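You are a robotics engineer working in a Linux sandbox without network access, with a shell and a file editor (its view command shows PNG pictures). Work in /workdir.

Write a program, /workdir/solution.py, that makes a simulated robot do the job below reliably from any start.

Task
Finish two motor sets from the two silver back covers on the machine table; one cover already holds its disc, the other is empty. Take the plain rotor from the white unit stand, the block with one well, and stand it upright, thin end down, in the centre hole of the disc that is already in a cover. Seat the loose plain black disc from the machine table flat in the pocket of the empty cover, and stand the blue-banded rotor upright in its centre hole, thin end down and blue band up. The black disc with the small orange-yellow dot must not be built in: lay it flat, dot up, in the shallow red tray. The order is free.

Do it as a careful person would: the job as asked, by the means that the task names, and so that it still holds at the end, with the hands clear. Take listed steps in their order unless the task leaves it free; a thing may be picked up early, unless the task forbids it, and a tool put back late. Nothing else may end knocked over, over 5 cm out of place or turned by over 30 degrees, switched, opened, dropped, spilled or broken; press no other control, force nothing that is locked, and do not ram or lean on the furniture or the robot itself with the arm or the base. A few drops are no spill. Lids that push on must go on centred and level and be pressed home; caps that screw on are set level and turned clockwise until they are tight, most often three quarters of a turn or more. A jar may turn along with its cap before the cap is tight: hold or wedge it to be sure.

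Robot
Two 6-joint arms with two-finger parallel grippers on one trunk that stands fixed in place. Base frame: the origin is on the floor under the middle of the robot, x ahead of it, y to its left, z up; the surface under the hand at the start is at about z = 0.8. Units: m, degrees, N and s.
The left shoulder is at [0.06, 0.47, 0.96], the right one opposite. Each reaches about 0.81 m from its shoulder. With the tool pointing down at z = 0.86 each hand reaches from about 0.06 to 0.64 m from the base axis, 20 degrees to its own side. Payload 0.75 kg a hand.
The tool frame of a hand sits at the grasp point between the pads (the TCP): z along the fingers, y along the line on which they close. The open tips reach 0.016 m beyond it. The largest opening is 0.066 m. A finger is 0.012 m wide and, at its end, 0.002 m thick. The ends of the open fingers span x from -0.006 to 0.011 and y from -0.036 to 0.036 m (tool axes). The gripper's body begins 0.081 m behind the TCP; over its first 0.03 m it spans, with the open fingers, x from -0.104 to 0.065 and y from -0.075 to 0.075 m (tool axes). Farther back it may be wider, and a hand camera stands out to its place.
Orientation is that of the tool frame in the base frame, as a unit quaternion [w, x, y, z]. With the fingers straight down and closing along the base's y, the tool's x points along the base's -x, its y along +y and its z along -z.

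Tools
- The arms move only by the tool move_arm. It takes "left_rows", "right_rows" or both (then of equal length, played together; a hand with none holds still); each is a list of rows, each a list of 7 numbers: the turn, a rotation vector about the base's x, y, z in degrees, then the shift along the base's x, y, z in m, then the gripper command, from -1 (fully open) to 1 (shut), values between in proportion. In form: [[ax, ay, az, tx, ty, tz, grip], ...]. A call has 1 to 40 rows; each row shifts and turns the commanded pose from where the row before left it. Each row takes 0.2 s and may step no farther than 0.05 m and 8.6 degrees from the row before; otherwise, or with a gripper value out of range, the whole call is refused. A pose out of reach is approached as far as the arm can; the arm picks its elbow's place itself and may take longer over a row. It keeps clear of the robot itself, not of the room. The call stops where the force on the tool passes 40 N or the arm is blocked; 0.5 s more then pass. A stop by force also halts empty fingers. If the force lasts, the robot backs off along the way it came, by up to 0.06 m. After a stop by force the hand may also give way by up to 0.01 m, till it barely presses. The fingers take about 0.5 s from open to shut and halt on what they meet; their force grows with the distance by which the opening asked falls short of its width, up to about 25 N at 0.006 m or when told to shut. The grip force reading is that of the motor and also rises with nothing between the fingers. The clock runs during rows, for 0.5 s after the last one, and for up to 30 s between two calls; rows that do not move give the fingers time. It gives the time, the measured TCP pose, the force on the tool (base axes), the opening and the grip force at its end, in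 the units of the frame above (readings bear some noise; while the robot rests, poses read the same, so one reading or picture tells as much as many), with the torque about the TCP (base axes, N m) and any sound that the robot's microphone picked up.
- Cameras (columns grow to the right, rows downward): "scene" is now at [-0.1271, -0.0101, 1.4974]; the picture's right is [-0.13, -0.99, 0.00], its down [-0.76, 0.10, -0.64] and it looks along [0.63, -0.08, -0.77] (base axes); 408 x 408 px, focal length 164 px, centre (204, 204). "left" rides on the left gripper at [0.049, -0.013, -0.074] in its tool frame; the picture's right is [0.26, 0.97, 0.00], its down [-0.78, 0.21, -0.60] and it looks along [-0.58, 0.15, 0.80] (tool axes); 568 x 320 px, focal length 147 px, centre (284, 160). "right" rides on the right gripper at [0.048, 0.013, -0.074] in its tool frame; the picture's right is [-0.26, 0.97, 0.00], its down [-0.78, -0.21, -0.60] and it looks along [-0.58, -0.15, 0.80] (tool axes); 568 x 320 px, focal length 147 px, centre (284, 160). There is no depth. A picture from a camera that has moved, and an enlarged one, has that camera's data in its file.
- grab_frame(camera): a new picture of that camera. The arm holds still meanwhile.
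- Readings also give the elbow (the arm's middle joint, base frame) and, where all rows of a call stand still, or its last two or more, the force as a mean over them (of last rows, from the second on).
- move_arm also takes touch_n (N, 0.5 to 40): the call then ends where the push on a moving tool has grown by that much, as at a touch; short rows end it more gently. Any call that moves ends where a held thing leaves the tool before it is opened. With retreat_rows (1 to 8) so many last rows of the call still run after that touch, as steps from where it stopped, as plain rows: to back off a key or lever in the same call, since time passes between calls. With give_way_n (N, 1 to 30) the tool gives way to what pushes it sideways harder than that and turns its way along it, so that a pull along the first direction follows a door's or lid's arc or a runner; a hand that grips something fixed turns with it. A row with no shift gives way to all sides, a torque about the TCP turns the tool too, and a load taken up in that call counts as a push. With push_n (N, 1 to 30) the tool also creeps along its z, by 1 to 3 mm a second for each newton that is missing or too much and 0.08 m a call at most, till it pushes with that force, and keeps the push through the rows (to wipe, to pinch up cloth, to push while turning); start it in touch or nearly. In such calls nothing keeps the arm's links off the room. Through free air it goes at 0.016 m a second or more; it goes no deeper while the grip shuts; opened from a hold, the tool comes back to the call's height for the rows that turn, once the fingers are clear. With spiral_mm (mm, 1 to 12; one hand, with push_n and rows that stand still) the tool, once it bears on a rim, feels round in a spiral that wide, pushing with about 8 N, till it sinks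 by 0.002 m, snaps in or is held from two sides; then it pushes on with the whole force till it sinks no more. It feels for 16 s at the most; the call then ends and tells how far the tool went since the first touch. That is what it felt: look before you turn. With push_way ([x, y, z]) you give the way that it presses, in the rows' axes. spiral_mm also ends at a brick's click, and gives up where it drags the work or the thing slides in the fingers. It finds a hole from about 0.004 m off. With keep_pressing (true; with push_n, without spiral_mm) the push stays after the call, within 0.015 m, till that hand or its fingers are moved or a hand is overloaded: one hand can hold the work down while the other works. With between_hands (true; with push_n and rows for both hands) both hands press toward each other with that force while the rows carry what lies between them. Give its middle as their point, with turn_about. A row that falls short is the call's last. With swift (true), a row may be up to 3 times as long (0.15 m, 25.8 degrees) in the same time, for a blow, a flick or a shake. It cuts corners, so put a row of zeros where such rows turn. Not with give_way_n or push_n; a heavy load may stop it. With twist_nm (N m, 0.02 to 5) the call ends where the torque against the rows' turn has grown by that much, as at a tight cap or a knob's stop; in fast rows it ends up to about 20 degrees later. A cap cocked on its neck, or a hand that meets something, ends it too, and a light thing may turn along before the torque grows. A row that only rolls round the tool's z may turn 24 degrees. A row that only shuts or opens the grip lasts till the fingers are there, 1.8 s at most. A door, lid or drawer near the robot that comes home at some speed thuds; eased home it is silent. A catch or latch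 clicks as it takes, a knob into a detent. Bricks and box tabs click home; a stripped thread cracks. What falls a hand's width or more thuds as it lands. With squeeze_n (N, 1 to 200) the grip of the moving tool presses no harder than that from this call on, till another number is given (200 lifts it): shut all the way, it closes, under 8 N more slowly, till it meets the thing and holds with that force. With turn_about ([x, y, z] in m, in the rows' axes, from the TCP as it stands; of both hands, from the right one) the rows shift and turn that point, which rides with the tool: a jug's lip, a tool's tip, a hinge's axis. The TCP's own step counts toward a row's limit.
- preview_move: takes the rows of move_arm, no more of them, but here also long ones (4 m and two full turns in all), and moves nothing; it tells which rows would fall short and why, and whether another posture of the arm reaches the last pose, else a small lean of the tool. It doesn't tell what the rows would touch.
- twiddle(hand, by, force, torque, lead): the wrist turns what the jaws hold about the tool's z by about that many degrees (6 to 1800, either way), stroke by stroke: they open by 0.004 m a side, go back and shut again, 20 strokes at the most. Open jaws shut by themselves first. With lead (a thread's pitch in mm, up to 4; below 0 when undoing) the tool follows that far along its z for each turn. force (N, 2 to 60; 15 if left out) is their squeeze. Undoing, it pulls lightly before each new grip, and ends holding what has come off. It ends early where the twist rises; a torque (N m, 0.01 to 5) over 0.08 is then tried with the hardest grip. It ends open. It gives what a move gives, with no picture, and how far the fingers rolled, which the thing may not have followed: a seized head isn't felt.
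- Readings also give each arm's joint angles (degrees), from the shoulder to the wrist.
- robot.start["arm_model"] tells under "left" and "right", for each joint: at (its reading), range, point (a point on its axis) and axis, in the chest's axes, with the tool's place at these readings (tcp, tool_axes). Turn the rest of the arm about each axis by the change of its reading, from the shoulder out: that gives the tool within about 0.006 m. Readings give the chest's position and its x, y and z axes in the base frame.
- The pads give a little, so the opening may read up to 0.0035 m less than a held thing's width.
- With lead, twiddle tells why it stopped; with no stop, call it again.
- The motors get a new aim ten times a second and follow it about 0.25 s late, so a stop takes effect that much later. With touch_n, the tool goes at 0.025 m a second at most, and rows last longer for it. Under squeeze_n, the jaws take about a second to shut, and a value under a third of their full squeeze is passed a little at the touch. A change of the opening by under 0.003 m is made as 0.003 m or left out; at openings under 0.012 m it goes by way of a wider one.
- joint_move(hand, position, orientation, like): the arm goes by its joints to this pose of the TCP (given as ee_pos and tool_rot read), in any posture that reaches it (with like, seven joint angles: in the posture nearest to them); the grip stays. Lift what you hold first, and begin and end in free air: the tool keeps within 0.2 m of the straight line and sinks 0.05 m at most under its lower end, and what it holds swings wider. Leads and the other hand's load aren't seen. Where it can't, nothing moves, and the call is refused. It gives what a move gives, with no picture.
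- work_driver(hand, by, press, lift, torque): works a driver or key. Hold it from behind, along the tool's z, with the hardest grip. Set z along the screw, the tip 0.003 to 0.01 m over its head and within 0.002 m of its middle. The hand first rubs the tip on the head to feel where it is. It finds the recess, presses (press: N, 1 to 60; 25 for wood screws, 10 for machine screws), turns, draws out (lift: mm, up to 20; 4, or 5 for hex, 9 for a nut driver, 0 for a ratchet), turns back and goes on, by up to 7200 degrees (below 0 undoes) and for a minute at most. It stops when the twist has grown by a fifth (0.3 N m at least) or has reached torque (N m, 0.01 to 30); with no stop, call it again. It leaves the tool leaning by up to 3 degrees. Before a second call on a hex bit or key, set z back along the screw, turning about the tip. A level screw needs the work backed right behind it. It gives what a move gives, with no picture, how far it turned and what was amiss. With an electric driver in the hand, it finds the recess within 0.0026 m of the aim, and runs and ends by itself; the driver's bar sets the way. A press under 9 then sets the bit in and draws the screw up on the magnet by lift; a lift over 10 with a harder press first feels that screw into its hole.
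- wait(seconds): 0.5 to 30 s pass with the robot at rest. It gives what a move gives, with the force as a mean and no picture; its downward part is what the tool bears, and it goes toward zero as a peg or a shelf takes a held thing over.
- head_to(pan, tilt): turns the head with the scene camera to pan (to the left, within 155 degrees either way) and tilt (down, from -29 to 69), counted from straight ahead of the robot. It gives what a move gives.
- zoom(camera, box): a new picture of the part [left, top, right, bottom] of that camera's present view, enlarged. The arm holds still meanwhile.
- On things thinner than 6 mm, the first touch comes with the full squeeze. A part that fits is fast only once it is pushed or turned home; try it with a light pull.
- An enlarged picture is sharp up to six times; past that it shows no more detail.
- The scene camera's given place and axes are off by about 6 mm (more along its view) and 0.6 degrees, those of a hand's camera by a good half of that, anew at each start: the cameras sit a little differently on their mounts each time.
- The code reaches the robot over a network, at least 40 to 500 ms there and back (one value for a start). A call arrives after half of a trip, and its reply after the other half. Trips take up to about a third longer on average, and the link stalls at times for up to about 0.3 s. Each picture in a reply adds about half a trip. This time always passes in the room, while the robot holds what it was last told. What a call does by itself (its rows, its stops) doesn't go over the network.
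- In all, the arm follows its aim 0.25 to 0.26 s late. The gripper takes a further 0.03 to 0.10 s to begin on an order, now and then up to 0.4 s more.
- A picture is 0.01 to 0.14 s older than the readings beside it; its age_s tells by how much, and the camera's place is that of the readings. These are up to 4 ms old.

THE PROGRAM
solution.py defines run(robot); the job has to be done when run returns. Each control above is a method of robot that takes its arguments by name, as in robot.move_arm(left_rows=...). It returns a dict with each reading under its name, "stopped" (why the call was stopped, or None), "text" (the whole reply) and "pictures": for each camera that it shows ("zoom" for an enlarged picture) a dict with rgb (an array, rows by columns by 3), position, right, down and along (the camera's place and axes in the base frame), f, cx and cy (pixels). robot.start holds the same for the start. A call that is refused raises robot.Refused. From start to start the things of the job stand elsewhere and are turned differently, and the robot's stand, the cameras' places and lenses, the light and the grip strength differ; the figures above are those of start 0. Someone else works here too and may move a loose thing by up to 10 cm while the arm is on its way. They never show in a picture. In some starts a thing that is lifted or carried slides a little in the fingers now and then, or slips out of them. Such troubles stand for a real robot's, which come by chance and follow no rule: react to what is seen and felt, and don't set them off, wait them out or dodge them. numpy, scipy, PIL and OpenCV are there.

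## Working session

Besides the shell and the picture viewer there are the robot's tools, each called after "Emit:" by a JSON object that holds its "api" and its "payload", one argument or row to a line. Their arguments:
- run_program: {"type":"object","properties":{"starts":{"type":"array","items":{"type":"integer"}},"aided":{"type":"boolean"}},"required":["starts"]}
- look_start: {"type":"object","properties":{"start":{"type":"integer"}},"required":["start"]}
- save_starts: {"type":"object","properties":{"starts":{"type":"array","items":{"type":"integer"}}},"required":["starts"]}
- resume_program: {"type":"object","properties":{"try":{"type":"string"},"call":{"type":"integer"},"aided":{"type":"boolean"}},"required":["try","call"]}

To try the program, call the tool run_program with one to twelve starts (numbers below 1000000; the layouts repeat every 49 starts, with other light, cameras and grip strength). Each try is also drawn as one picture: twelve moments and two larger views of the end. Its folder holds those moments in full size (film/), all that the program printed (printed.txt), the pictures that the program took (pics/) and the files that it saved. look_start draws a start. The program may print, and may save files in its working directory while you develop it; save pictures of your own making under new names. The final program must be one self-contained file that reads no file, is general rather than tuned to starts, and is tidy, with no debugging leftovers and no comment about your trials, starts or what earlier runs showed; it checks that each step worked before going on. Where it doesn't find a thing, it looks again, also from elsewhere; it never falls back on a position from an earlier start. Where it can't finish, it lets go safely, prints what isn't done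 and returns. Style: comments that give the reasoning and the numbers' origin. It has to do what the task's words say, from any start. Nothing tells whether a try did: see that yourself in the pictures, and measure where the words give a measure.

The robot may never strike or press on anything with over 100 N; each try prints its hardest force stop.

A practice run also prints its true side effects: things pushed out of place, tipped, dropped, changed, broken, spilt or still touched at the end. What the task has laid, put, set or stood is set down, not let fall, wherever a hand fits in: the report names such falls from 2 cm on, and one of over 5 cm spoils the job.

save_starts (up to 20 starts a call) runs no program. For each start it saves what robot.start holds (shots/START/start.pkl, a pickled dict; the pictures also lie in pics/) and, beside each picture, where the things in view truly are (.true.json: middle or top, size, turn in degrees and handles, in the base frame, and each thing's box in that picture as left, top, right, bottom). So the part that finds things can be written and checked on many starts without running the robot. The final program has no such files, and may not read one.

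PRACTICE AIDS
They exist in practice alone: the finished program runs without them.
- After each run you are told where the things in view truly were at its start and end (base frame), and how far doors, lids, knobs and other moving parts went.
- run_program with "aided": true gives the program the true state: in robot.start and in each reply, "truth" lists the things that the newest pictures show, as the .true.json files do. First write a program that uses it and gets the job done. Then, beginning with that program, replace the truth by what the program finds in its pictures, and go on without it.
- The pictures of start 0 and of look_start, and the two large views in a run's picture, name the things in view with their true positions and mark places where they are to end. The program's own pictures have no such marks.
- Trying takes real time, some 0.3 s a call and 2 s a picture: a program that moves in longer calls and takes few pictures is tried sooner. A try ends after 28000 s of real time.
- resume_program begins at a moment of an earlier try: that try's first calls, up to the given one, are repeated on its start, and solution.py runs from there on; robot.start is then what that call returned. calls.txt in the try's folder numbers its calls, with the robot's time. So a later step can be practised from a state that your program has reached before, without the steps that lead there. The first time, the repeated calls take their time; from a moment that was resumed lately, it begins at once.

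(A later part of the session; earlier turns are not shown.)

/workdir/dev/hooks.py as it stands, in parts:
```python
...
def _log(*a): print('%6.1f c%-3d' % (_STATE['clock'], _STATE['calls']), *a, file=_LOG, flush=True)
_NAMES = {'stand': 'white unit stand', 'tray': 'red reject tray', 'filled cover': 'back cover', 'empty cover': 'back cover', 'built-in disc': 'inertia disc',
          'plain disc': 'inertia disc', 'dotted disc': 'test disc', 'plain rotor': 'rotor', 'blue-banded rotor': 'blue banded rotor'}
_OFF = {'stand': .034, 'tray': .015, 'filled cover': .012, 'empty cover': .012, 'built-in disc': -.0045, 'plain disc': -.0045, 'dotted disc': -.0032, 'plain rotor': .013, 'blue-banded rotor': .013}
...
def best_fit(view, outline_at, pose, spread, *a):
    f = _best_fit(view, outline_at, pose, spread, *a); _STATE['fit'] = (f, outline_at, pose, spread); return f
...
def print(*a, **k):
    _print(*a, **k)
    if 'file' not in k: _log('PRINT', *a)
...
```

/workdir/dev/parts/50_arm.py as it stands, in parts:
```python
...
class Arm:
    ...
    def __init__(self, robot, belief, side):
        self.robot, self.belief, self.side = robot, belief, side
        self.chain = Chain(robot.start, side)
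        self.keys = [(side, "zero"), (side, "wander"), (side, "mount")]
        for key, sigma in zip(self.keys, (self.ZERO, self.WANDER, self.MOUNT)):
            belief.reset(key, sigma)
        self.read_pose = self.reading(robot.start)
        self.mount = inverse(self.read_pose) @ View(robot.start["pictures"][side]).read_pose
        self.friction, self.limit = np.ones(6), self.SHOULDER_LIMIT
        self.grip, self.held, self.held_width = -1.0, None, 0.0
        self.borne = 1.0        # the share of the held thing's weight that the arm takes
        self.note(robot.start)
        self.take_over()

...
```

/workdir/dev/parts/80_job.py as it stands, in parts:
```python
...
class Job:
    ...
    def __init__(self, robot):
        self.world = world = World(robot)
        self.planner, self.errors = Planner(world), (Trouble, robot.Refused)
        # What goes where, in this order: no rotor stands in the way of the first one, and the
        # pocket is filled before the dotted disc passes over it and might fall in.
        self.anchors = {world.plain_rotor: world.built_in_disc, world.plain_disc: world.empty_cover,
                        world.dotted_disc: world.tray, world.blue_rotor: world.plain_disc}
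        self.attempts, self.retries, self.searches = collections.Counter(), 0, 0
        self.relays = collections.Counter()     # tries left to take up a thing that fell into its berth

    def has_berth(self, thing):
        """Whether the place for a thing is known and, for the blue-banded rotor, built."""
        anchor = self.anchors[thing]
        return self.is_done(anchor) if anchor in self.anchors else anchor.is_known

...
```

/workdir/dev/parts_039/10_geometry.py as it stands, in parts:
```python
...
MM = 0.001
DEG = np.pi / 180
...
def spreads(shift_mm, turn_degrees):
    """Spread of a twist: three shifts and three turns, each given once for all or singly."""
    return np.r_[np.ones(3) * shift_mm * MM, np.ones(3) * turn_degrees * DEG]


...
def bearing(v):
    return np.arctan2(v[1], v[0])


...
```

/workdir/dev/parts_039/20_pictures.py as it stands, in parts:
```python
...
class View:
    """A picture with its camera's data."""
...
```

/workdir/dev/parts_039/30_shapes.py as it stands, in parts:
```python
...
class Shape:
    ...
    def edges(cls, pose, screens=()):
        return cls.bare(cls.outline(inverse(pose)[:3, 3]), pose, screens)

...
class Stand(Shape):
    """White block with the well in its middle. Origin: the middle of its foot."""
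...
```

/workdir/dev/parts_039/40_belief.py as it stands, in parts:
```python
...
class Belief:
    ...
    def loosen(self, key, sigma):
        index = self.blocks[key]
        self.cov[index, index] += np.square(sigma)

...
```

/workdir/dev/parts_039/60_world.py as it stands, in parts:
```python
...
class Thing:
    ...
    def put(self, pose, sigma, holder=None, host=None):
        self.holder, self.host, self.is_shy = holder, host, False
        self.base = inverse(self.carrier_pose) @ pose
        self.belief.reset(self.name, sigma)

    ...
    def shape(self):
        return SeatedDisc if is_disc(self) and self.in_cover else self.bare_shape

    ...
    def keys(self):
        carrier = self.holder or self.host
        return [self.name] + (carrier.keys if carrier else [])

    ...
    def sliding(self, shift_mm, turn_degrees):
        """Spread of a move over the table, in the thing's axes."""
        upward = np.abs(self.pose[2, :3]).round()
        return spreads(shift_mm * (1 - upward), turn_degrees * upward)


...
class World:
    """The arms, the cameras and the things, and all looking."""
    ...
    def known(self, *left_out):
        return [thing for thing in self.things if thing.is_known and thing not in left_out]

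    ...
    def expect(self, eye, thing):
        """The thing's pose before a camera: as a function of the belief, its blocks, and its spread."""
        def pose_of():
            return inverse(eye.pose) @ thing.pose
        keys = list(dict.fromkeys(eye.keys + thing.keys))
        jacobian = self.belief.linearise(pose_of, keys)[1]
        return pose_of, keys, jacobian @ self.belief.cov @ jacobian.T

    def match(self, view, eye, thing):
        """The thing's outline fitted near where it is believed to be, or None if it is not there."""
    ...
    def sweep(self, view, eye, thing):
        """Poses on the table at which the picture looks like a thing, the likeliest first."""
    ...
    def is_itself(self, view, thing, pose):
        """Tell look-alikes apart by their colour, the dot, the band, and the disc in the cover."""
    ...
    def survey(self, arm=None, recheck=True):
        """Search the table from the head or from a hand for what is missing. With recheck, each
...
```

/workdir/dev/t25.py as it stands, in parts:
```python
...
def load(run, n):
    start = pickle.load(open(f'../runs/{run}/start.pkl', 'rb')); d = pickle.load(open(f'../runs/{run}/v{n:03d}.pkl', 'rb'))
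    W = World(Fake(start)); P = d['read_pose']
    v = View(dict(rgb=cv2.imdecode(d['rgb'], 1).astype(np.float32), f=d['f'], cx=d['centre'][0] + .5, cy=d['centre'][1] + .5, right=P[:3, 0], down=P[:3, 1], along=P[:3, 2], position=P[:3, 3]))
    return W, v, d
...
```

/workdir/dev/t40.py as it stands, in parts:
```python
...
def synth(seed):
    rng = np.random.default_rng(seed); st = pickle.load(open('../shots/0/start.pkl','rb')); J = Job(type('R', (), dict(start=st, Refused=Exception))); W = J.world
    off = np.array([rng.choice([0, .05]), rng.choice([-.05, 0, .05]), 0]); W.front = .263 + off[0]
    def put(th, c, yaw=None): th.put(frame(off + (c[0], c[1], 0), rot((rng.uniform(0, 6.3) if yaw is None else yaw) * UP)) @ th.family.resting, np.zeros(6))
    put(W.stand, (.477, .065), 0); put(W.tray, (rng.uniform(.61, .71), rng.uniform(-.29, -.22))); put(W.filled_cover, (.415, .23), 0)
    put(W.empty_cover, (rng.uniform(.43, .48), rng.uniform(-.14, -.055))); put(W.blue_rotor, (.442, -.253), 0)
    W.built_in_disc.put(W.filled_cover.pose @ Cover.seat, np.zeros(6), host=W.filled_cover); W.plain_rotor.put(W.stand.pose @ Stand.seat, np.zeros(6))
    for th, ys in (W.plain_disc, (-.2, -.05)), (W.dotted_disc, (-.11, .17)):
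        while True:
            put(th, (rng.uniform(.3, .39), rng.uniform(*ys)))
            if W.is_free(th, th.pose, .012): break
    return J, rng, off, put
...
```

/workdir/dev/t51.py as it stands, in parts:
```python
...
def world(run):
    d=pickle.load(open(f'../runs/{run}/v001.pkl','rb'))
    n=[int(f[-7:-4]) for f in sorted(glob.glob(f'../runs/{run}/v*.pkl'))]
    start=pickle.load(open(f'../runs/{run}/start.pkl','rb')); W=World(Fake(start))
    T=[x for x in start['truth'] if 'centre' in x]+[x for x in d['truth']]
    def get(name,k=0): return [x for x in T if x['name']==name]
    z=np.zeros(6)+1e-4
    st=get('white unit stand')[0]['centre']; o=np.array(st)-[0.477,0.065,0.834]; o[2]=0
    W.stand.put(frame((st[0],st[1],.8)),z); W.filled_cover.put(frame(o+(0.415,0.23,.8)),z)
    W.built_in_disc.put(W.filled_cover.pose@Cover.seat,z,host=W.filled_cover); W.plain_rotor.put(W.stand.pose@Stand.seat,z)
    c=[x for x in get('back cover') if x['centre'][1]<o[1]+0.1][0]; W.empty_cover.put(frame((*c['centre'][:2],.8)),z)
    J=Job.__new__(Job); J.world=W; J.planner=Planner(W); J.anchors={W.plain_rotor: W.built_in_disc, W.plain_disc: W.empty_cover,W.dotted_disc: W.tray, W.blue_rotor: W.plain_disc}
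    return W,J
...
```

```bash
cd /workdir/dev; cat lib.py; ls; python3 - <<'E'
import pickle
d=pickle.load(open('../runs/044_start80/v001.pkl','rb'))
print(type(d), d.keys() if hasattr(d,'keys') else len(d))
E
```

```text
import glob,pickle,time,sys
exec(''.join(open(f).read() for f in sorted(glob.glob('/workdir/dev/parts/*.py'))))
np.set_printoptions(suppress=True,linewidth=220,precision=2)
__pycache__
base.py
build.sh
cal.py
e1.py
e2.py
e3.py
ed.py
fing.py
fing2.py
hooks.py
ins.sh
lg.sh
lib.py
m1.py
m2.py
m3.py
mkx.py
mont.py
off.py
parts
parts_024
parts_026
parts_029
parts_031
parts_033
parts_039
plot.py
pnp.py
show.py
sl.sh
st.sh
t10.py
t11.py
t12.py
t13.py
t14.py
t15.py
t16.py
t17.py
t18.py
t19.py
t20.py
t21.py
t22.py
t23.py
t24.py
t25.py
t26.py
t27.py
t28.py
t29.py
t30.py
t31.py
t32.py
t33.py
t34.py
t35.py
t36.py
t37.py
t38.py
t39.py
t40.py
t41.py
t42.py
t43.py
t44.py
t45.py
t46.py
t47.py
t48.py
t50.py
t51.py
t52.py
t53.py
t54.py
t55.py
t56.py
t6.py
t7.py
t8.py
t9.py
vis0.py
x_blind.py
x_drop.py
x_fric.py
x_jam.py
x_lift.py
x_scatter.py
x_slide.py
x_straight.py
<class 'dict'> dict_keys(['rgb', 'f', 'centre', 'hidden', 'pose', 'spread', 'shape', 'name', 'held', 'screens', 'fit', 'ok', 'eye', 'read_pose', 'truth', 'joints'])
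```

```bash
cd /workdir/dev; cat t39.py | head -60; ls -d ../runs/* | wc -l; python3 - <<'E'
import pickle,cv2,numpy as np,glob
for s in (80,98):
    d=pickle.load(open(f'../runs/044_start{s}/v001.pkl','rb'))
    im=cv2.imdecode(d['rgb'],1)
    print(im.shape,d['f'])
    cv2.imwrite(f'/tmp/pan{s}.png',im[:,:,::-1])
E
```

```text
# plans on the true layouts
from t25 import *
import json
def world_of(s):
    st = pickle.load(open(f'../shots/{s}/start.pkl','rb')); J = Job(type('R', (), dict(start=st, Refused=Exception))); W = J.world
    T = json.load(open(glob.glob(f'../shots/{s}/**/*scene*.true.json', recursive=True)[0])); T = T if isinstance(T, list) else T['things']
    by = lambda n: [t for t in T if t['name'] == n]
    blue = by('blue banded rotor'); covers = sorted(by('back cover'), key=lambda t: -t['centre'][1]); discs = sorted(by('inertia disc'), key=lambda t: -t['centre'][2])
    if not (blue and len(covers) == 2 and len(discs) == 2 and by('test disc') and by('red reject tray')): return None
    off = np.array([blue[0]['centre'][0] - .455, blue[0]['centre'][1] + .253, 0])
    def put(th, c, yaw=0): th.put(frame((c[0], c[1], 0), rot(yaw * DEG * UP)) @ th.family.resting, np.zeros(6))
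    put(W.stand, off + (.477, .065, 0)); put(W.tray, by('red reject tray')[0]['top'], by('red reject tray')[0]['yaw'])
    put(W.filled_cover, covers[0]['centre'], covers[0]['yaw']); put(W.empty_cover, covers[1]['centre'], covers[1]['yaw'])
    put(W.plain_disc, discs[1]['centre']); put(W.dotted_disc, by('test disc')[0]['centre']); put(W.blue_rotor, off + (.442, -.253, 0))
    W.built_in_disc.put(W.filled_cover.pose @ Cover.seat, np.zeros(6), host=W.filled_cover); W.plain_rotor.put(W.stand.pose @ Stand.seat, np.zeros(6))
    return J
def finish(J, th):
    W = J.world
    if th is W.plain_rotor: th.put(W.filled_cover.pose @ Rotor.on_foot, np.zeros(6), host=W.filled_cover)
    if th is W.plain_disc: th.put(W.empty_cover.pose @ Cover.seat, np.zeros(6), host=W.empty_cover); th.is_seated = True
    if th is W.dotted_disc: th.put(shifted(W.tray.pose, .013 * UP), np.zeros(6), host=W.tray)
def describe(J, th):
    P = J.planner; t = time.process_time(); berth = J.berth_of(th); plan = P.plan(th, berth)
    if not plan: return 'NONE %.0fs' % (time.process_time() - t)
    (arm, grip, stance), spare = plan
    tk = P.best_stance(arm, th, th.pose, grip)[0]; se, ch = P.best_choice(arm, th, grip, spare or berth); ov = lambda p: arm.overload(arm.joints_for(p @ grip), th)
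    return '%s%d %.0f/%.0f' % (arm.side[0], np.arccos(-grip[2, 2]) / DEG + .5, tk, se) + (' ov %.1f/%.1f' % (ov(th.pose @ stance), ov((spare or berth).pose(ch))) if th.family is Rotor else '') + (' d%s' % (P.way_in(arm, th, th.pose, grip)[1][:2] * 1e3).round() if is_lying(th, th.pose) else '') + (' VIA %s %.0fs' % (spare.poses[0][:2, 2:].T.ravel(), time.process_time() - t) if spare else '')
if __name__ == '__main__':
  for s in range(int(sys.argv[1]), 40, 2):
    J = world_of(s)
    if not J: continue
    row = []
    for th in J.anchors: row.append(describe(J, th)); finish(J, th)
    print(s, ' | '.join(row), flush=True)
141
(816, 1632, 3) 1146.3
(816, 1632, 3) 1027.8
```

View /tmp/pan80.png

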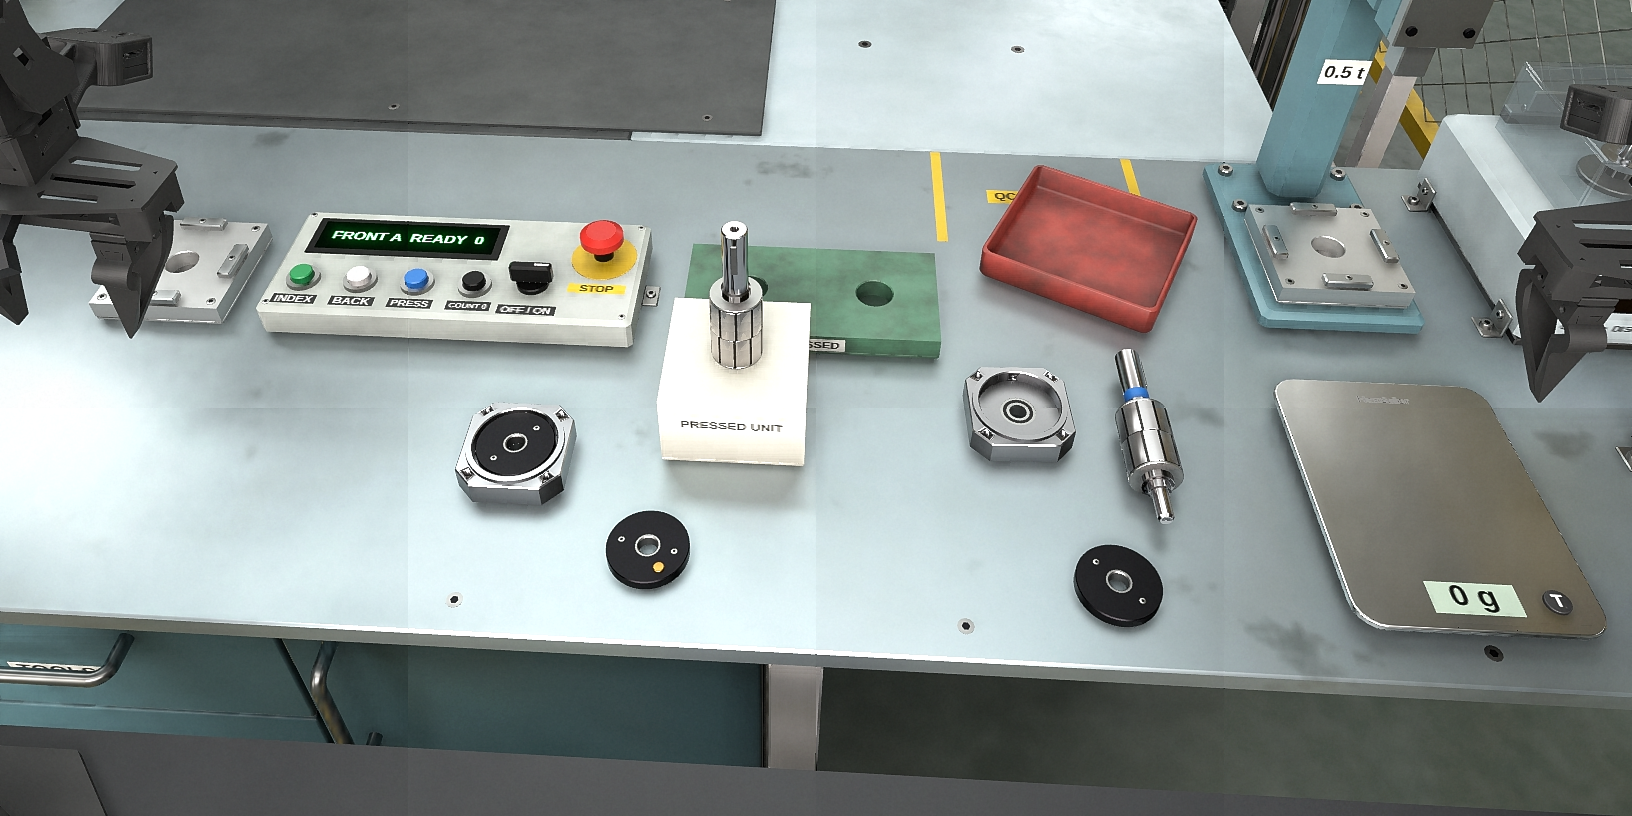

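View /tmp/pan98.png

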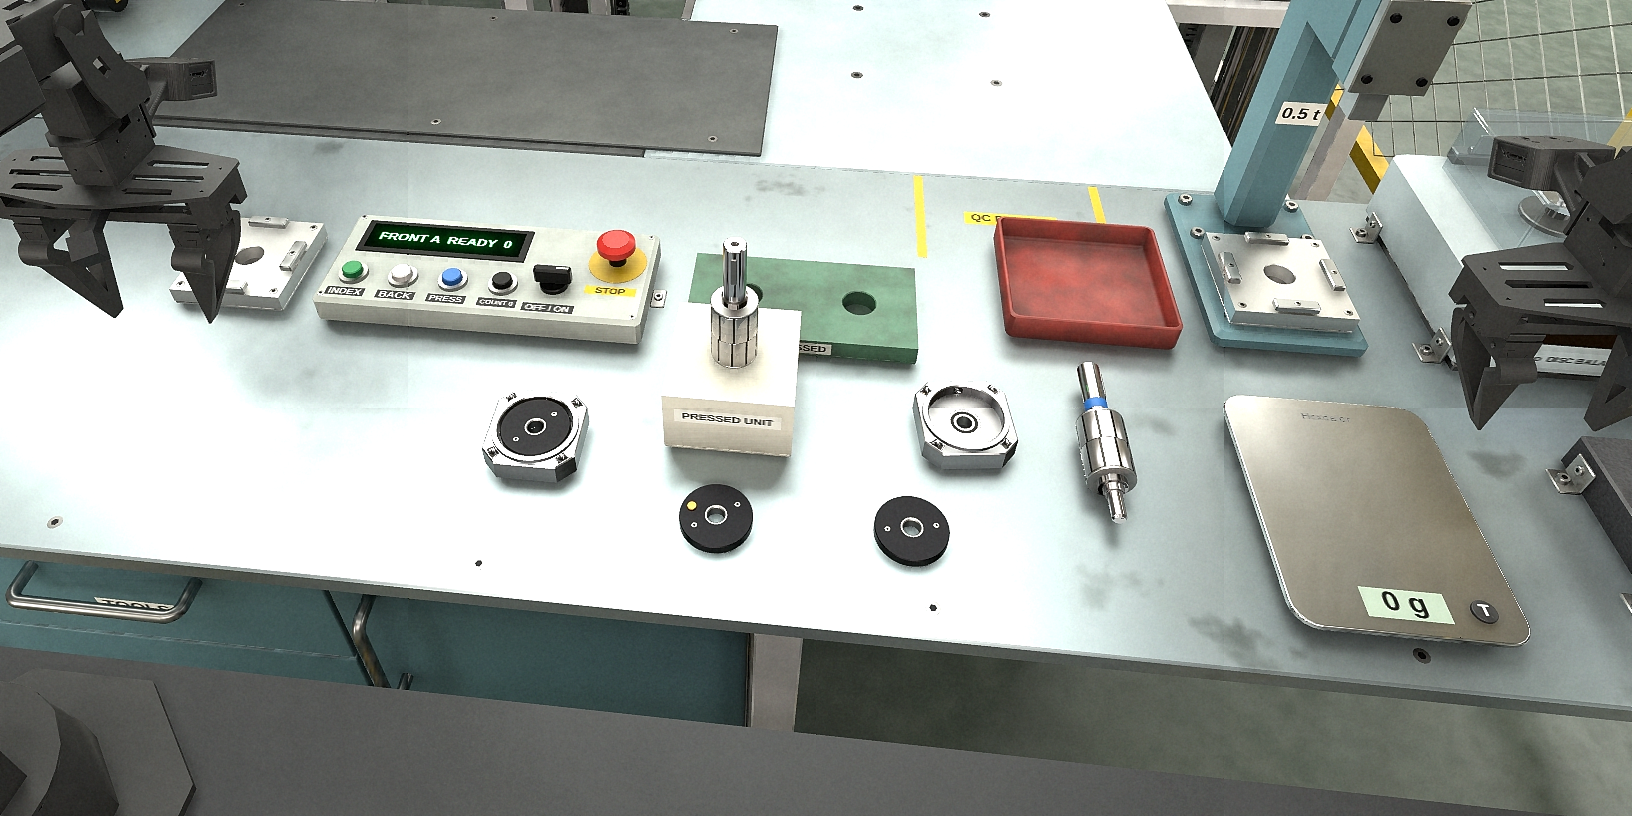

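```bash
cd /workdir/dev; cat > t60.py <<'E'
# first survey, replayed on saved panoramas
from lib import *
import os
def load(run):
    st = pickle.load(open(f'{run}/start.pkl','rb')); d = pickle.load(open(f'{run}/v001.pkl','rb'))
    if d['eye'] != 'scene': return None
    rgb = cv2.imdecode(d['rgb'], 1).astype(np.float32); P = d['read_pose']
    view = View(dict(rgb=rgb, f=d['f'], cx=d['centre'][0] + .5, cy=d['centre'][1] + .5, position=P[:3,3], right=P[:3,0], down=P[:3,1], along=P[:3,2]))
    view.hidden = np.unpackbits(d['hidden'])[:rgb.shape[0]*rgb.shape[1]].reshape(rgb.shape[:2])
    W = World(type('R', (), dict(start=st, Refused=Exception)))
    return W, view, d['truth'] or [t for t in st.get('truth', []) if 'centre' in t]
if __name__ == '__main__':
  for run in sys.argv[1:]:
    W, view, T = load(run); eye = W.eyes[None]; th = W.stand
    print(run, [(t['centre'], t.get('yaw')) for t in T if 'stand' in t['name']])
    for pose in W.sweep(view, eye, th):
        th.put(pose, spreads(0.3, 0.2)); W.belief.loosen(th.name, th.sliding(8, 6))
        fit = best_fit(view, lambda p: Stand.edges(p), *[f() if callable(f) else f for f in W.expect(eye, th)[::2]])
        print('  ', pose[:2,3], '%.0f' % (bearing(pose[:3,0]) / DEG), fit and 'sup %.2f even %.2f sur %.1f' % (fit.support, fit.even_support, fit.surprise))
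E
python3 t60.py ../runs/044_start80 ../runs/044_start98 ../runs/044_start81
```

```text
../runs/044_start80 [([0.477, 0.065, 0.834], -90.0)]
   [ 0.44 -0.05] 0 sup 0.44 even 0.48 sur 0.8
   [0.57 0.19] 0 sup 0.38 even 0.38 sur 1.4
   [ 0.41 -0.05] 0 sup 0.46 even 0.51 sur 2.3
   [ 0.68 -0.05] 0 sup 0.41 even 0.42 sur 1.2
   [0.59 0.21] 0 sup 0.42 even 0.42 sur 2.9
   [ 0.61 -0.42] 0 sup 0.59 even 0.60 sur 4.5
   [ 0.44 -0.29] 0 sup 0.32 even 0.32 sur 1.9
   [ 0.65 -0.05] 0 sup 0.40 even 0.41 sur 1.4
   [0.53 0.18] 0 sup 0.44 even 0.44 sur 2.5
   [ 0.68 -0.17] 0 sup 0.43 even 0.43 sur 0.8
   [ 0.32 -0.28] 0 sup 0.38 even 0.37 sur 0.8
   [0.57 0.31] 0 sup 0.41 even 0.41 sur 4.0
../runs/044_start98 [([0.477, 0.065, 0.834], -90.0)]
   [0.55 0.2 ] 0 sup 0.52 even 0.52 sur 1.3
   [ 0.6  -0.42] 0 sup 0.64 even 0.63 sur 4.1
   [ 0.43 -0.28] 0 sup 0.31 even 0.31 sur 2.4
   [0.6  0.21] 0 sup 0.38 even 0.37 sur 3.5
   [ 0.67 -0.05] 0 sup 0.41 even 0.42 sur 0.3
   [0.58 0.21] 0 sup 0.51 even 0.51 sur 3.1
   [ 0.64 -0.04] 0 sup 0.36 even 0.37 sur 0.7
   [0.52 0.19] 0 sup 0.46 even 0.46 sur 1.9
   [ 0.43 -0.05] 0 sup 0.50 even 0.50 sur 2.2
   [0.78 0.01] 0 sup 0.38 even 0.39 sur 0.3
   [0.68 0.34] 0 sup 0.41 even 0.41 sur 1.1
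   [0.41 0.24] 0 sup 0.36 even 0.37 sur 2.0
../runs/044_start81 []
   [0.46 0.08] 0 sup 0.78 even 0.78 sur 2.4
   [ 0.43 -0.03] 0 sup 0.46 even 0.47 sur 1.0
   [0.55 0.22] 0 sup 0.46 even 0.46 sur 1.8
   [0.58 0.23] 0 sup 0.42 even 0.42 sur 2.7
   [ 0.67 -0.03] 0 sup 0.40 even 0.42 sur 0.8
   [0.41 0.08] 0 sup 0.52 even 0.52 sur 3.6
   [ 0.38 -0.03] 0 sup 0.47 even 0.49 sur 3.2
   [0.6  0.34] 0 sup 0.48 even 0.48 sur 3.9
   [0.51 0.21] 0 sup 0.43 even 0.43 sur 2.4
   [0.54 0.42] 0 sup 0.52 even 0.51 sur 1.9
   [ 0.46 -0.03] 0 sup 0.47 even 0.49 sur 2.2
   [0.6  0.24] 0 sup 0.47 even 0.47 sur 3.3
```

```bash
cd /workdir/dev; cp -r parts parts_044; cat > t61.py <<'E'
# margins of the first survey on saved panoramas:  t61.py part nparts [gain] [names]
from t60 import *
import re, json
def runs():
    by = {}
    for r in sorted(glob.glob('/workdir/runs/*_start*')):
        if os.path.exists(r + '/v001.pkl') and os.path.exists(r + '/start.pkl') and int(os.path.basename(r)[:3]) >= 20:
            by[int(r.split('start')[-1])] = r
    return sorted(by.items())
def truth_of(s, T):
    f = glob.glob(f'/workdir/shots/{s % 49}/**/*scene*.true.json', recursive=True)
    return T
NAMES = {'stand': 'white unit stand', 'tray': 'red reject tray', 'filled cover': 'back cover', 'empty cover': 'back cover', 'built-in disc': 'inertia disc',
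          'plain disc': 'inertia disc', 'dotted disc': 'test disc', 'plain rotor': 'rotor', 'blue-banded rotor': 'blue banded rotor'}
if __name__ == '__main__':
  k, n = int(sys.argv[1]), int(sys.argv[2]); tag = sys.argv[3]
  out = {}
  for s, run in runs()[k::n]:
    try: got = load(run)
    except Exception as e: print(s, run, 'skip', repr(e)); continue
    if not got: continue
    W, view, T = got; eye = W.eyes[None]; eye.panorama = lambda p: view
    if view.rgb.shape[1] < 1000: print(s, run, 'small', view.rgb.shape); continue
    rec = {}; match = World.match
    def m(self, v, e, th):
        f = match(self, v, e, th)
        if f: rec.setdefault(th.name, []).append(((e.pose @ f.pose)[:3, 3], f.even_support, f.surprise, self.is_itself(v, th, f.pose)))
        return f
    W.match = m.__get__(W); t = time.process_time(); W.survey()
    row = []
    for th in W.things:
        if th is W.built_in_disc: continue
        if not th.is_known: row.append('%s MISSING' % th.name); continue
        c = [x for x in rec.get(th.name, []) if x[3] and not any(o.family is th.family and o is not th and np.linalg.norm(o.place - x[0]) < .035 for o in W.known()[:W.known().index(th)])]
        near = max([x[1] for x in c if np.linalg.norm(x[0] - th.place) < .02], default=0); far = max([x[1] for x in c if np.linalg.norm(x[0] - th.place) >= .02], default=0)
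        row.append('%s %.2f/%.2f' % (th.name[:3] + th.name.split()[-1][0], near, far))
    out[s] = {th.name: th.pose for th in W.known()}
    rel = lambda th, p: np.linalg.norm((th.place - W.blue_rotor.place)[:2] - np.subtract(p, (.442, -.253))) / MM if th.is_known and W.blue_rotor.is_known else -1
    print(s, ' '.join(row), 'off %.0f %.0f %.0f' % (rel(W.stand, (.477, .065)), rel(W.plain_rotor, (.477, .065)), rel(W.filled_cover, (.415, .23))), '%.0fs' % (time.process_time() - t), flush=True)
  pickle.dump(out, open(f'/tmp/first_{tag}_{k}.pkl', 'wb'))
E
export OMP_NUM_THREADS=1; (python3 t61.py 0 2 a > /tmp/a0.txt 2>&1 &  python3 t61.py 1 2 a > /tmp/a1.txt 2>&1; wait); sort -n /tmp/a0.txt /tmp/a1.txt
```

```text
36 stas 0.79/0.53 trat 1.00/0.00 filc 0.81/0.00 empc 0.86/0.00 plad 1.00/0.00 dotd 1.00/0.00 blur 0.70/0.00 plar 0.86/0.00 off 2 1 1 19s
50 stas 0.76/0.52 trat 1.00/0.60 filc 0.85/0.00 empc 0.82/0.00 plad 1.00/0.00 dotd 1.00/0.00 blur 0.71/0.00 plar 0.82/0.00 off 3 4 6 18s
56 stas 0.84/0.65 trat 0.99/0.00 filc 0.86/0.00 empc 0.86/0.00 plad 1.00/0.00 dotd 1.00/0.00 blur 0.68/0.00 plar 0.83/0.00 off 1 1 2 19s
65 stas 0.78/0.74 trat 0.99/0.51 filc 0.90/0.00 empc 0.83/0.00 plad 1.00/0.00 dotd 1.00/0.00 blur 0.72/0.00 plar 0.85/0.00 off 2 2 3 18s
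72 stas 0.93/0.67 trat 0.84/0.00 filc 0.81/0.00 empc 0.92/0.00 plad 1.00/0.00 dotd 1.00/0.00 blur 0.68/0.00 plar 0.80/0.00 off 2 3 4 17s
75 stas 0.80/0.00 trat 1.00/0.00 filc 0.89/0.00 empc 0.89/0.00 plad 1.00/0.00 dotd 1.00/0.00 blur 0.71/0.00 plar 0.83/0.00 off 2 3 4 21s
76 stas 0.81/0.63 trat 0.96/0.70 filc 0.77/0.00 empc 0.90/0.00 plad 1.00/0.00 dotd 1.00/0.00 blur 0.70/0.00 plar 0.80/0.00 off 1 1 2 18s
77 stas 0.79/0.65 trat 1.00/0.00 filc 0.85/0.00 empc 0.91/0.00 plad 1.00/0.00 dotd 1.00/0.00 blur 0.67/0.00 plar 0.85/0.00 off 1 1 2 21s
78 stas 0.78/0.57 trat 1.00/0.00 filc 0.73/0.00 empc 0.78/0.00 plad 1.00/0.00 dotd 1.00/0.00 blur 0.63/0.00 plar 0.83/0.00 off 2 2 2 21s
79 stas 0.82/0.68 trat 1.00/0.00 filc 0.90/0.00 empc 0.93/0.00 plad 1.00/0.00 dotd 1.00/0.00 blur 0.73/0.00 plar 0.86/0.00 off 1 2 3 22s
80 stas 0.00/0.60 trat 0.74/1.00 filc 0.77/0.00 empc 0.86/0.00 plad 1.00/0.00 dotd 1.00/0.00 blur 0.69/0.00 plar 0.46/0.53 off 523 63 5 42s
81 stas 0.78/0.51 trat 0.96/0.00 filc 0.90/0.00 empc 0.90/0.00 plad 1.00/0.00 dotd 1.00/0.00 blur 0.79/0.00 plar 0.82/0.00 off 1 1 1 22s
82 stas 0.88/0.63 trat 1.00/0.00 filc 0.69/0.00 empc 0.87/0.00 plad 1.00/0.00 dotd 1.00/0.00 blur 0.69/0.00 plar 0.80/0.00 off 3 2 4 18s
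84 stas 0.73/0.67 trat 1.00/0.00 filc 0.88/0.00 empc 0.85/0.00 plad 1.00/0.00 dotd 1.00/0.00 blur 0.70/0.00 plar 0.88/0.00 off 2 1 1 22s
85 stas 0.80/0.00 trat 1.00/0.00 filc 0.76/0.00 empc 0.89/0.00 plad 1.00/0.00 dotd 1.00/0.00 blur 0.71/0.00 plar 0.84/0.00 off 2 1 2 23s
86 stas 0.77/0.63 trat 1.00/0.00 filc 0.75/0.00 empc 0.84/0.00 plad 1.00/0.00 dotd 1.00/0.00 blur 0.73/0.00 plar 0.76/0.00 off 2 4 5 22s
88 stas 0.66/0.59 trat 1.00/0.73 filc 0.82/0.00 empc 0.89/0.00 plad 1.00/0.00 dotd 1.00/0.00 blur 0.64/0.00 plar 0.80/0.00 off 1 3 4 23s
98 stas 0.52/0.63 trat 1.00/0.00 filc 0.52/0.00 empc 0.75/0.00 plad 1.00/0.00 dotd 1.00/0.00 blur 0.69/0.00 plain rotor MISSING off 165 -1 10 36s
99 stas 0.78/0.65 trat 1.00/0.00 filc 0.85/0.00 empc 0.86/0.00 plad 1.00/0.00 dotd 1.00/0.00 blur 0.66/0.00 plar 0.83/0.00 off 4 3 4 21s
105 stas 0.79/0.56 trat 1.00/0.00 filc 0.81/0.00 empc 0.86/0.00 plad 0.98/0.00 dotd 1.00/0.00 blur 0.74/0.00 plar 0.85/0.00 off 2 1 2 19s
114 stas 0.79/0.00 trat 0.99/0.74 filc 0.86/0.00 empc 0.85/0.00 plad 1.00/0.00 dotd 1.00/0.00 blur 0.68/0.00 plar 0.81/0.00 off 3 4 6 22s
```

```bash
cd /workdir/runs; df -h . | tail -1; for r in 010 020 025 030 035 038 039 040 044; do d=$(ls -d ${r}_* 2>/dev/null| head -1); echo "$d: $(ls $d 2>/dev/null | wc -l) files; pics $(ls $d/pics 2>/dev/null | wc -l)"; done; ls 044_start80/pics | head -24; cat 044_start80/pics/$(ls 044_start80/pics | grep zoom | grep json | head -1) | head -c 700; ls -d *_start* | cut -c1-3 | uniq -c | tr '\n' ' '; ls ../shots | wc -l
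```

```text
/dev/vda        252G   13G   69G  16% /
010_start2: 7 files; pics 20
020_start1: 148 files; pics 296
025_start11: 179 files; pics 190
030_start18: 235 files; pics 420
035_start33: 184 files; pics 172
038_start65: 203 files; pics 244
039_start36: 178 files; pics 220
040_start36: 178 files; pics 290
044_start65: 198 files; pics 240
000_left.json
000_left.png
000_right.json
000_right.png
000_scene.json
000_scene.png
003_zoom.json
003_zoom.png
006_zoom.json
006_zoom.png
007_scene.json
007_scene.png
008_zoom.json
008_zoom.png
009_zoom.json
009_zoom.png
010_zoom.json
010_zoom.png
011_zoom.json
011_zoom.png
012_zoom.json
012_zoom.png
013_zoom.json
013_zoom.png
{"position": [0.2802, -0.4272, 1.1145], "right": [0.2553, 0.9668, 0.0043], "down": [0.7768, -0.2078, 0.5945], "along": [0.5756, -0.1484, -0.8041], "f": 480.8, "cx": 278.3, "cy": 189.6, "age_s": 0.131}      1 003       1 004       2 005       1 006       1 007       2 008       1 009       2 010       1 011       1 012       1 013       1 014       1 015       1 016       1 017       1 018       1 019       2 020       1 021       4 022       1 023       4 024       6 025       8 026       1 027       3 028       4 029       4 030       8 031      12 032      10 033       8 034       4 035       1 036       4 037       6 038       8 039       4 040       4 041       1 042       3 043      10 044 40
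```

```bash
cd /workdir/dev; mkdir -p pan; cat > t62.py <<'E'
# collect first panoramas from the runs' pictures
from lib import *
import os, json
base = pickle.load(open('../shots/0/start.pkl', 'rb'))
def pic(f):
    d = json.load(open(f)); d['rgb'] = cv2.imread(f[:-5] + '.png')[:, :, ::-1].copy(); return d
for r in sorted(glob.glob('/workdir/runs/*_start*'), reverse=True):
    s = int(r.split('start')[-1])
    if os.path.exists(f'pan/{s}.pkl') or int(os.path.basename(r)[:3]) < 20: continue
    fs = sorted(glob.glob(r + '/pics/*.json')); fs = [f for f in fs if 'true' not in f]
    sc = [i for i, f in enumerate(fs) if f.endswith('_scene.json') and not os.path.basename(f).startswith('000')]
    if not sc or not os.path.exists(r + '/pics/000_scene.json'): print('none', r); continue
    whole = pic(fs[sc[0]]); tiles = []
    for f in fs[sc[0] + 1:]:
        t = pic(f)
        if not f.endswith('zoom.json') or np.linalg.norm(np.subtract(t['position'], whole['position'])) > 1e-3 or abs(t['f'] / whole['f'] - 6) > .05: break
        if tiles and (t['cy'] > tiles[-1]['cy'] + 1 or (abs(t['cy'] - tiles[-1]['cy']) < 1 and abs(tiles[-1]['cx'] - t['cx'] - 408) > 1)): break
        tiles.append(t)
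    nx = sum(abs(t['cy'] - tiles[0]['cy']) < 1 for t in tiles)
    tiles = tiles[:len(tiles) // max(nx, 1) * nx]
    if len(tiles) < 6: print('few', r, len(tiles)); continue
    parts = []
    for t in tiles:
        u, v = int(round(204 - t['cx'] / 6)), int(round(204 - t['cy'] / 6))
        parts.append(t['rgb'] * whole['rgb'][v:v + 68, u:u + 68].mean() / t['rgb'].mean())
    rgb = np.vstack([np.hstack(parts[k:k + nx]) for k in range(0, len(parts), nx)]).astype(np.float16)
    st = dict(base, pictures=dict(base['pictures'], scene=pic(r + '/pics/000_scene.json')))
    pickle.dump((st, dict(tiles[0], rgb=rgb)), open(f'pan/{s}.pkl', 'wb'))
print(sorted(int(f[4:-4]) for f in glob.glob('pan/*.pkl')))
E
python3 t62.py
```

```text
none /workdir/runs/036_start67
few /workdir/runs/030_start18 3
few /workdir/runs/026_start18 3
few /workdir/runs/025_start15 3
none /workdir/runs/023_start6
[1, 2, 3, 4, 5, 6, 7, 8, 9, 10, 11, 12, 13, 14, 16, 17, 19, 20, 21, 22, 23, 24, 25, 26, 27, 28, 29, 30, 31, 32, 33, 34, 35, 36, 37, 38, 39, 50, 51, 52, 53, 54, 55, 56, 57, 58, 59, 60, 61, 62, 63, 64, 65, 66, 67, 68, 69, 70, 71, 72, 73, 74, 75, 76, 77, 78, 79, 80, 81, 82, 83, 84, 85, 86, 87, 88, 98, 99, 105, 114]
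```

```bash
cd /workdir/dev; grep -n "CELLS" parts/*.py; cat parts/70_plans.py
```

```text
parts/60_world.py:139:    CELLS = np.array(list(itertools.product(np.arange(0.27, 0.8, 0.12), np.arange(-0.48, 0.49, 0.12), [0])))
parts/60_world.py:222:        above = view.from_above(eye.pose, self.CELLS.min(0) - 0.18, self.CELLS.max(0) + 0.18, 0.85 * MM)
parts/60_world.py:223:        for cell, yaw in itertools.product(self.CELLS, shape.yaws):
parts/60_world.py:445:        view = eye.panorama(np.vstack([self.CELLS + (x, 0, TABLE_Z) for x in (-0.05, 0.2)]))    # for what stands out
# ---------------------------------------------------------------- choosing grips and ways

HEADINGS = [rot(angle * DEG * UP) for angle in range(0, 360, 15)]
ROLLS = [rot(angle * DEG * UP) for angle in (0, -12, 12)]   # round a lying rotor, till a fingertip meets the table
RIM_BELOW_TIPS = 2.5 * MM   # a gripped disc stands out this far below the fingertips


def opening_for(thing):
    """Discs need the whole opening; a rotor gets 7 mm a side, which fits between neighbours."""
    return 66 * MM if is_disc(thing) else 2 * Rotor.RADIUS + 14 * MM


def grips_of(thing):
    """Tool poses in a thing's frame, the jaws along its y, each with a penalty in mm of room."""
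    grips = []
    if is_disc(thing):
        for lean in (5, 15, 25, 35, 45):    # leaning reaches farther, but holds less of the rim
            axes = attitude(0, lean * DEG)
            lowest = axes @ [Gripper.TIP_X[1], 0, Gripper.TIP]
            contact = axes @ [(1.2 + lean / 15) * MM, 0, Gripper.TIP]
            place = -contact[0], 0, RIM_BELOW_TIPS - Disc.THICKNESS - lowest[2]
            grips.append((frame(place, axes), 0.15 * abs(lean - 12)))
        return grips
    # A rotor is held at its centre of mass, 5 mm up the body. At about 50 degrees of lean the
    # camera sees the foot and the hole, and the hand's body clears the rotor's top.
    for lean in (40, 45, 50, 55, 60, 65, 75, 90, 110):
        axes = attitude(0, lean * DEG)
        grips.append((frame(5 * MM * UP - axes @ Gripper.PAD, axes), 0.1 * abs(lean - 48) + 0.25 * max(0, lean - 55)))
    return grips


def way_out(thing, pose, tool):
    """The shift that takes the open fingers just clear of a thing."""
    if is_disc(thing):
        return 15 * MM * UP
    return 42 * MM * UP if is_lying(thing, pose) else -52 * MM * tool[:3, 2]


class Berth:
    """Where a thing is to be set down: poses whose places count from an anchor, if there is one."""

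    def __init__(self, anchor, poses, touching=(), rise=35 * MM):
        self.anchor, self.poses, self.touching, self.rise = anchor, poses, touching, rise

    def pose(self, choice, height=0.0):
        return shifted(choice, (self.anchor.place if self.anchor else 0) + height * UP)


class Planner:
    """Picks hands, grips and ways by the room that they leave."""

    AMPLE, LEAST = 15 * MM, -2 * MM     # a neighbour that is nudged by 2 mm comes to no harm
    POOR, DETOUR = -3, 5                # a merit at which a detour is weighed, and what that costs

    def __init__(self, world):
        self.world, self.tried = world, collections.Counter()

    def room(self, arm, joints, opening, load=None, touching=(), floor=0.0):
        """The least gap between the arm and the things. load is (thing, its pose in the tool).

        Fingers and load may touch the things named. Unknown things on the table (racks, a scale)
        are flat, so a floor above the table keeps the arm off them.
        """
        tool, (_, axis_points, _) = arm.tool_at(joints), arm.chain.forward(joints)
        shares = np.linspace(0, 1, 7)[:, None]
        links = np.vstack([axis_points[2] + shares * (axis_points[4] - axis_points[2]),
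                           apply(tool, np.outer([-0.15, -0.18], UP))])
        body = np.vstack([np.c_[apply(tool, Gripper.BODY[:, :3]), Gripper.BODY[:, 3]],
                          np.c_[links, np.full(len(links), 42 * MM)]])
        hand = Gripper.fingers(opening)
        if load:
            hand = np.vstack([hand, apply(load[1], load[0].shape.surface())])
        hand = apply(tool, hand)
        gaps = [(body[:, 2] - body[:, 3]).min() - TABLE_Z - 22 * MM, hand[:, 2].min() - floor]
        for thing in self.world.things:
            pose = thing.pose if thing.is_known else thing.last_pose
            if pose is None or (load and thing is load[0]):
                continue
            into = inverse(pose)
            gaps.append((thing.shape.gap(apply(into, body[:, :3])) - body[:, 3]).min())
            if thing not in touching and np.linalg.norm((pose - tool)[:3, 3]) < 0.3:
                gaps.append(thing.shape.gap(apply(into, hand)).min())
        return min(gaps)

    @staticmethod
    def strain(joints, tool):
        """What counts against a posture (in mm of room): a straight wrist, a straight elbow (its
        friction then reads as a force that stops the arm), long rolls, and a hand that points
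        back from beyond the parts, where the machine's controls are."""
        _, _, elbow, roll, bend, spin = np.abs(joints) / DEG
        return (9 * max(0, 2 - elbow / 24) + 8 * max(0, 1.8 - bend / 20) + roll / 35 + spin / 60
                + 10 * max(0, -tool[0, 2]))

    def blindness(self, arm, joints, tool):
        """The same for a rotor's insertion, which the head has to see from the side and past the forearm."""
        head, points = self.world.eyes[None].pose[:3, 3], arm.chain.forward(joints)[1]
        sight = unit(tool[:3, 3] - head)
        sideways = abs(np.sin(bearing(sight) - bearing(tool[:3, 0])))
        past = np.linalg.norm(np.cross(np.linspace(points[2], points[4], 7) - head, sight), axis=1).min()
        return 15 * max(0, 0.8 - sideways) + 6 * max(0, 1 - past / 0.15)

    def way_in(self, arm, thing, pose, grip):
        """A lying rotor that is too far out to be lifted is first drawn in over the table.

        Gives the shoulder's overload after the best such shift, and the shift.
        """
        options, load = [], (thing, inverse(grip))
        for angle in 0, 30, -30, 60, -60:
            for shift in np.outer(np.arange(0, 0.17, 0.015), -rot(angle * DEG * UP)[:, 0]):
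                joints = arm.joints_for(shifted(pose @ grip, shift), 10 * DEG)
                if joints is None:
                    break
                room = self.room(arm, joints, 2 * Rotor.RADIUS, load)
                if not shift.any():
                    least = min(4 * MM, room - 2 * MM)      # it may lie against something already
                elif room < least or pose[0, 3] + shift[0] < self.world.front + 60 * MM:
                    break
                options.append((arm.overload(joints, thing), shift))
                if options[-1][0] < -0.5:
                    break
        return min(options, default=(np.inf, 0 * UP),
                   key=lambda option: max(option[0], -0.5) + 3 * np.abs(option[1]).sum())

    def merit(self, arm, thing, pose, grip, rise, touching, taking):
        """Room at a grip on a thing in this pose (mm), less the strain of the posture."""
        tool = pose @ grip
        out = way_out(thing, pose, tool)
        postures = [arm.joints_for(shifted(tool, shift)) for shift in (0, out, rise * UP)]
        if any(joints is None for joints in postures):
            return -np.inf
        load = None if taking else (thing, inverse(grip))
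        room = self.room(arm, postures[0], opening_for(thing), load, (thing, *touching))
        if room < self.LEAST:
            return -np.inf
        overload, strain = arm.overload(postures[0], thing), max(self.strain(joints, tool) for joints in postures)
        if is_lying(thing, pose):
            if taking and overload > -0.5:
                overload, shift = self.way_in(arm, thing, pose, grip)
                strain += 20 * np.linalg.norm(shift) + 15 * max(0, overload - 0.3)
        elif overload > -0.3:       # to swing round the thing the hand must be aslant
            aslant = np.cross(unit((tool[:3, 3] - arm.chain.shoulder) * [1, 1, 0]), tool[:3, 2])[2]
            strain += 30 * max(0, 0.4 - abs(aslant))
        if not (taking or is_disc(thing) or is_lying(thing, pose)):
            strain += self.blindness(arm, postures[0], tool)
        return min(room, self.AMPLE) / MM - strain - 3 * max(0, overload + 0.5) - 6 * max(0, overload - 1.5)

    def best_stance(self, arm, thing, pose, grip):
        """The turn about the thing's own axis from which it is best taken: (merit, turn)."""
        turns = zip(ROLLS, (0, 4, 4)) if is_lying(thing, pose) else zip(HEADINGS, itertools.repeat(0))
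        return max(((self.merit(arm, thing, pose @ frame(axes=turn), grip, 45 * MM, (), True) - penalty, frame(axes=turn))
                    for turn, penalty in turns), key=lambda option: option[0])

    def best_choice(self, arm, thing, grip, berth):
        """The pose of a berth that is best reached with a grip: (merit, pose)."""
        return max(((self.merit(arm, thing, berth.pose(choice), grip, berth.rise, berth.touching, False), choice)
                    for choice in berth.poses), key=lambda option: option[0], default=(-np.inf, None))

    def plan(self, thing, berth):
        """The best (arm, grip, stance) to take a thing with, and a spare berth if it is better
        laid there first and taken anew. None if no hand can take it.

        The harder end of a way counts most, and a grip that has failed before counts less.
        """
        grips = grips_of(thing)
        hands = [(arm, number) for arm in self.world.arms for number in range(len(grips))]

        def best_hand(takings, settings):
            return max(((0.7 * min(takings[hand], settings[hand]) + 0.15 * (takings[hand] + settings[hand])
                         - grips[hand[1]][1] - 2 * self.tried[thing, hand], hand) for hand in hands),
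                       key=lambda option: option[0])

        def takings_at(pose, which=hands):
            return {hand: self.best_stance(hand[0], thing, pose, grips[hand[1]][0])[0] if hand in which else -np.inf
                    for hand in hands}

        def settings_at(place, which=hands):
            return {hand: self.best_choice(hand[0], thing, grips[hand[1]][0], place)[0] if hand in which else -np.inf
                    for hand in hands}

        takings, settings = takings_at(thing.pose), settings_at(berth)
        (merit, hand), spare = best_hand(takings, settings), None
        if merit < self.POOR:
            can_take, can_set = ([hand for hand in hands if merits[hand] > -np.inf] for merits in (takings, settings))
            for place in self.spare_berths(thing):
                first, first_hand = best_hand(takings, settings_at(place, can_take))
                if first - self.DETOUR > merit:
                    second = best_hand(takings_at(place.poses[0], can_set), settings)[0]
                    if min(first, second) - self.DETOUR > merit:
                        merit, hand, spare = min(first, second) - self.DETOUR, first_hand, place
        if merit == -np.inf:
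            return None
        self.tried[thing, hand] += 1
        arm, grip = hand[0], grips[hand[1]][0]
        return (arm, grip, self.best_stance(arm, thing, thing.pose, grip)[1]), spare

    def pointer(self, places, touching):
        """The arm and the tool's axes with which the fingertips best reach all these places."""
        options = []
        for arm, turn, lean in itertools.product(self.world.arms, HEADINGS, (5, 20, 35)):
            axes = turn @ attitude(0, lean * DEG)
            postures = [arm.joints_for(frame(place, axes) @ inverse(Gripper.POINT)) for place in places]
            if all(joints is not None for joints in postures):
                room = min(self.AMPLE, *(self.room(arm, joints, 0, touching=touching) for joints in postures))
                if room > self.LEAST:
                    options.append((room / MM - self.strain(postures[0], axes) - 0.1 * lean, (arm, axes)))
        if not options:
            raise Trouble("no fingertip gets there")
        return max(options, key=lambda option: option[0])[1]

    def spare_berths(self, thing):
        """Free places on the near part of the table, between the arms. A disc's turn is left open."""
        world = self.world
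        for place in itertools.product(world.front + np.array([0.07, 0.11]), np.arange(-0.2, 0.21, 0.08), [0]):
            poses = [frame(place, turn) @ thing.family.resting for turn in HEADINGS[::2]]
            for choices in [poses] if is_disc(thing) else [[pose] for pose in poses]:
                if (world.is_free(thing, choices[0], 15 * MM)
                        and apply(choices[0], thing.shape.surface())[:, 0].min() > world.front):
                    yield Berth(None, choices)

    def rise_to_clear(self, thing):
        """How far a held thing has to go straight up to be free of the table and its neighbours."""
        for rise in np.arange(0, 80, 5) * MM:
            if (thing.lowest + rise > TABLE_Z + 35 * MM
                    and self.world.is_free(thing, shifted(thing.pose, rise * UP), 15 * MM)):
                break
        return rise

    def free_room(self, arm, joints, floor=10 * MM):
        """The room on a way. A load stays over the table, in case it slips."""
        if not arm.held:
            return self.room(arm, joints, arm.opening, floor=TABLE_Z + floor)
        return min(self.room(arm, joints, arm.opening, (arm.held, arm.held.local), floor=TABLE_Z + floor),
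                   arm.tool_at(joints)[0, 3] - self.world.front - 10 * MM)

    def relieve(self, arm):
        """Draw a load in with wrist and elbow until the shoulder can lift it."""
        steps = np.array([(0, 0, *step, 0) for step in itertools.product((-1, 0, 1), (-4, 0, 4), (-3, 0, 3))]) * DEG
        path, least = [arm.joints], min(self.free_room(arm, arm.joints, 25 * MM), 15 * MM) - 2 * MM
        while arm.overload(path[-1]) > -0.2:
            now = arm.overload(path[-1])
            lighter = (joints for joints in sorted(path[-1] + steps, key=arm.overload)
                       if arm.overload(joints) < now - 0.01 and arm.in_range(joints, 3 * DEG))
            onward = next((joints for joints in lighter if self.free_room(arm, joints, 25 * MM) > least), None)
            if onward is None:
                break
            path.append(onward)
        if len(path) > 1:
            arm.follow(path[1:])

    def travel(self, arm, goal):
        """Go by the joints, raising the shoulder at either end no more than the way needs."""
        if arm.held:
            self.relieve(arm)
        start, end = arm.joints, arm.joints_for(goal, 10 * DEG)
        if end is None:
            raise Trouble(f"the {arm.side} arm does not reach")
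        ends = np.array([arm.tool[:3, 3], goal[:3, 3]])
        at_ends = np.array([self.free_room(arm, start), self.free_room(arm, end)])
        shoulder, best = np.eye(6)[1] * DEG, (-np.inf, None)
        for first, last in sorted(itertools.product((0, 3, 6, 10, 15, 22, 30), repeat=2), key=sum):
            corners, path, spare = [start, start - first * shoulder, end - last * shoulder, end], [start], np.inf
            for a, b in zip(corners, corners[1:]):      # rows of 4 degrees a joint, 2 at the arm's root
                count = int(np.ceil(np.abs((b - a) / [2, 2, 2.5, 4, 4, 5]).max() / DEG))
                path += [a + (b - a) * (k + 1) / count for k in range(count)]
            for before, joints in zip(path, path[1:]):  # 25 mm to spare, or less close to an end that has less
                away = np.linalg.norm(ends - arm.tool_at(joints)[:3, 3], axis=1)
                spare = min(spare, self.free_room(arm, joints) - min(25 * MM, *(at_ends + 0.25 * away - 3 * MM)),
                            np.inf if arm.can_go(before, joints) else -14 * MM)
                if spare < best[0]:
                    break
            best = max(best, (spare, path[1:]), key=lambda option: option[0])
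            if spare >= 0:
                break
        if best[0] < -15 * MM:
            raise Trouble(f"the {arm.side} arm has no clear way")
        arm.follow(best[1])
```

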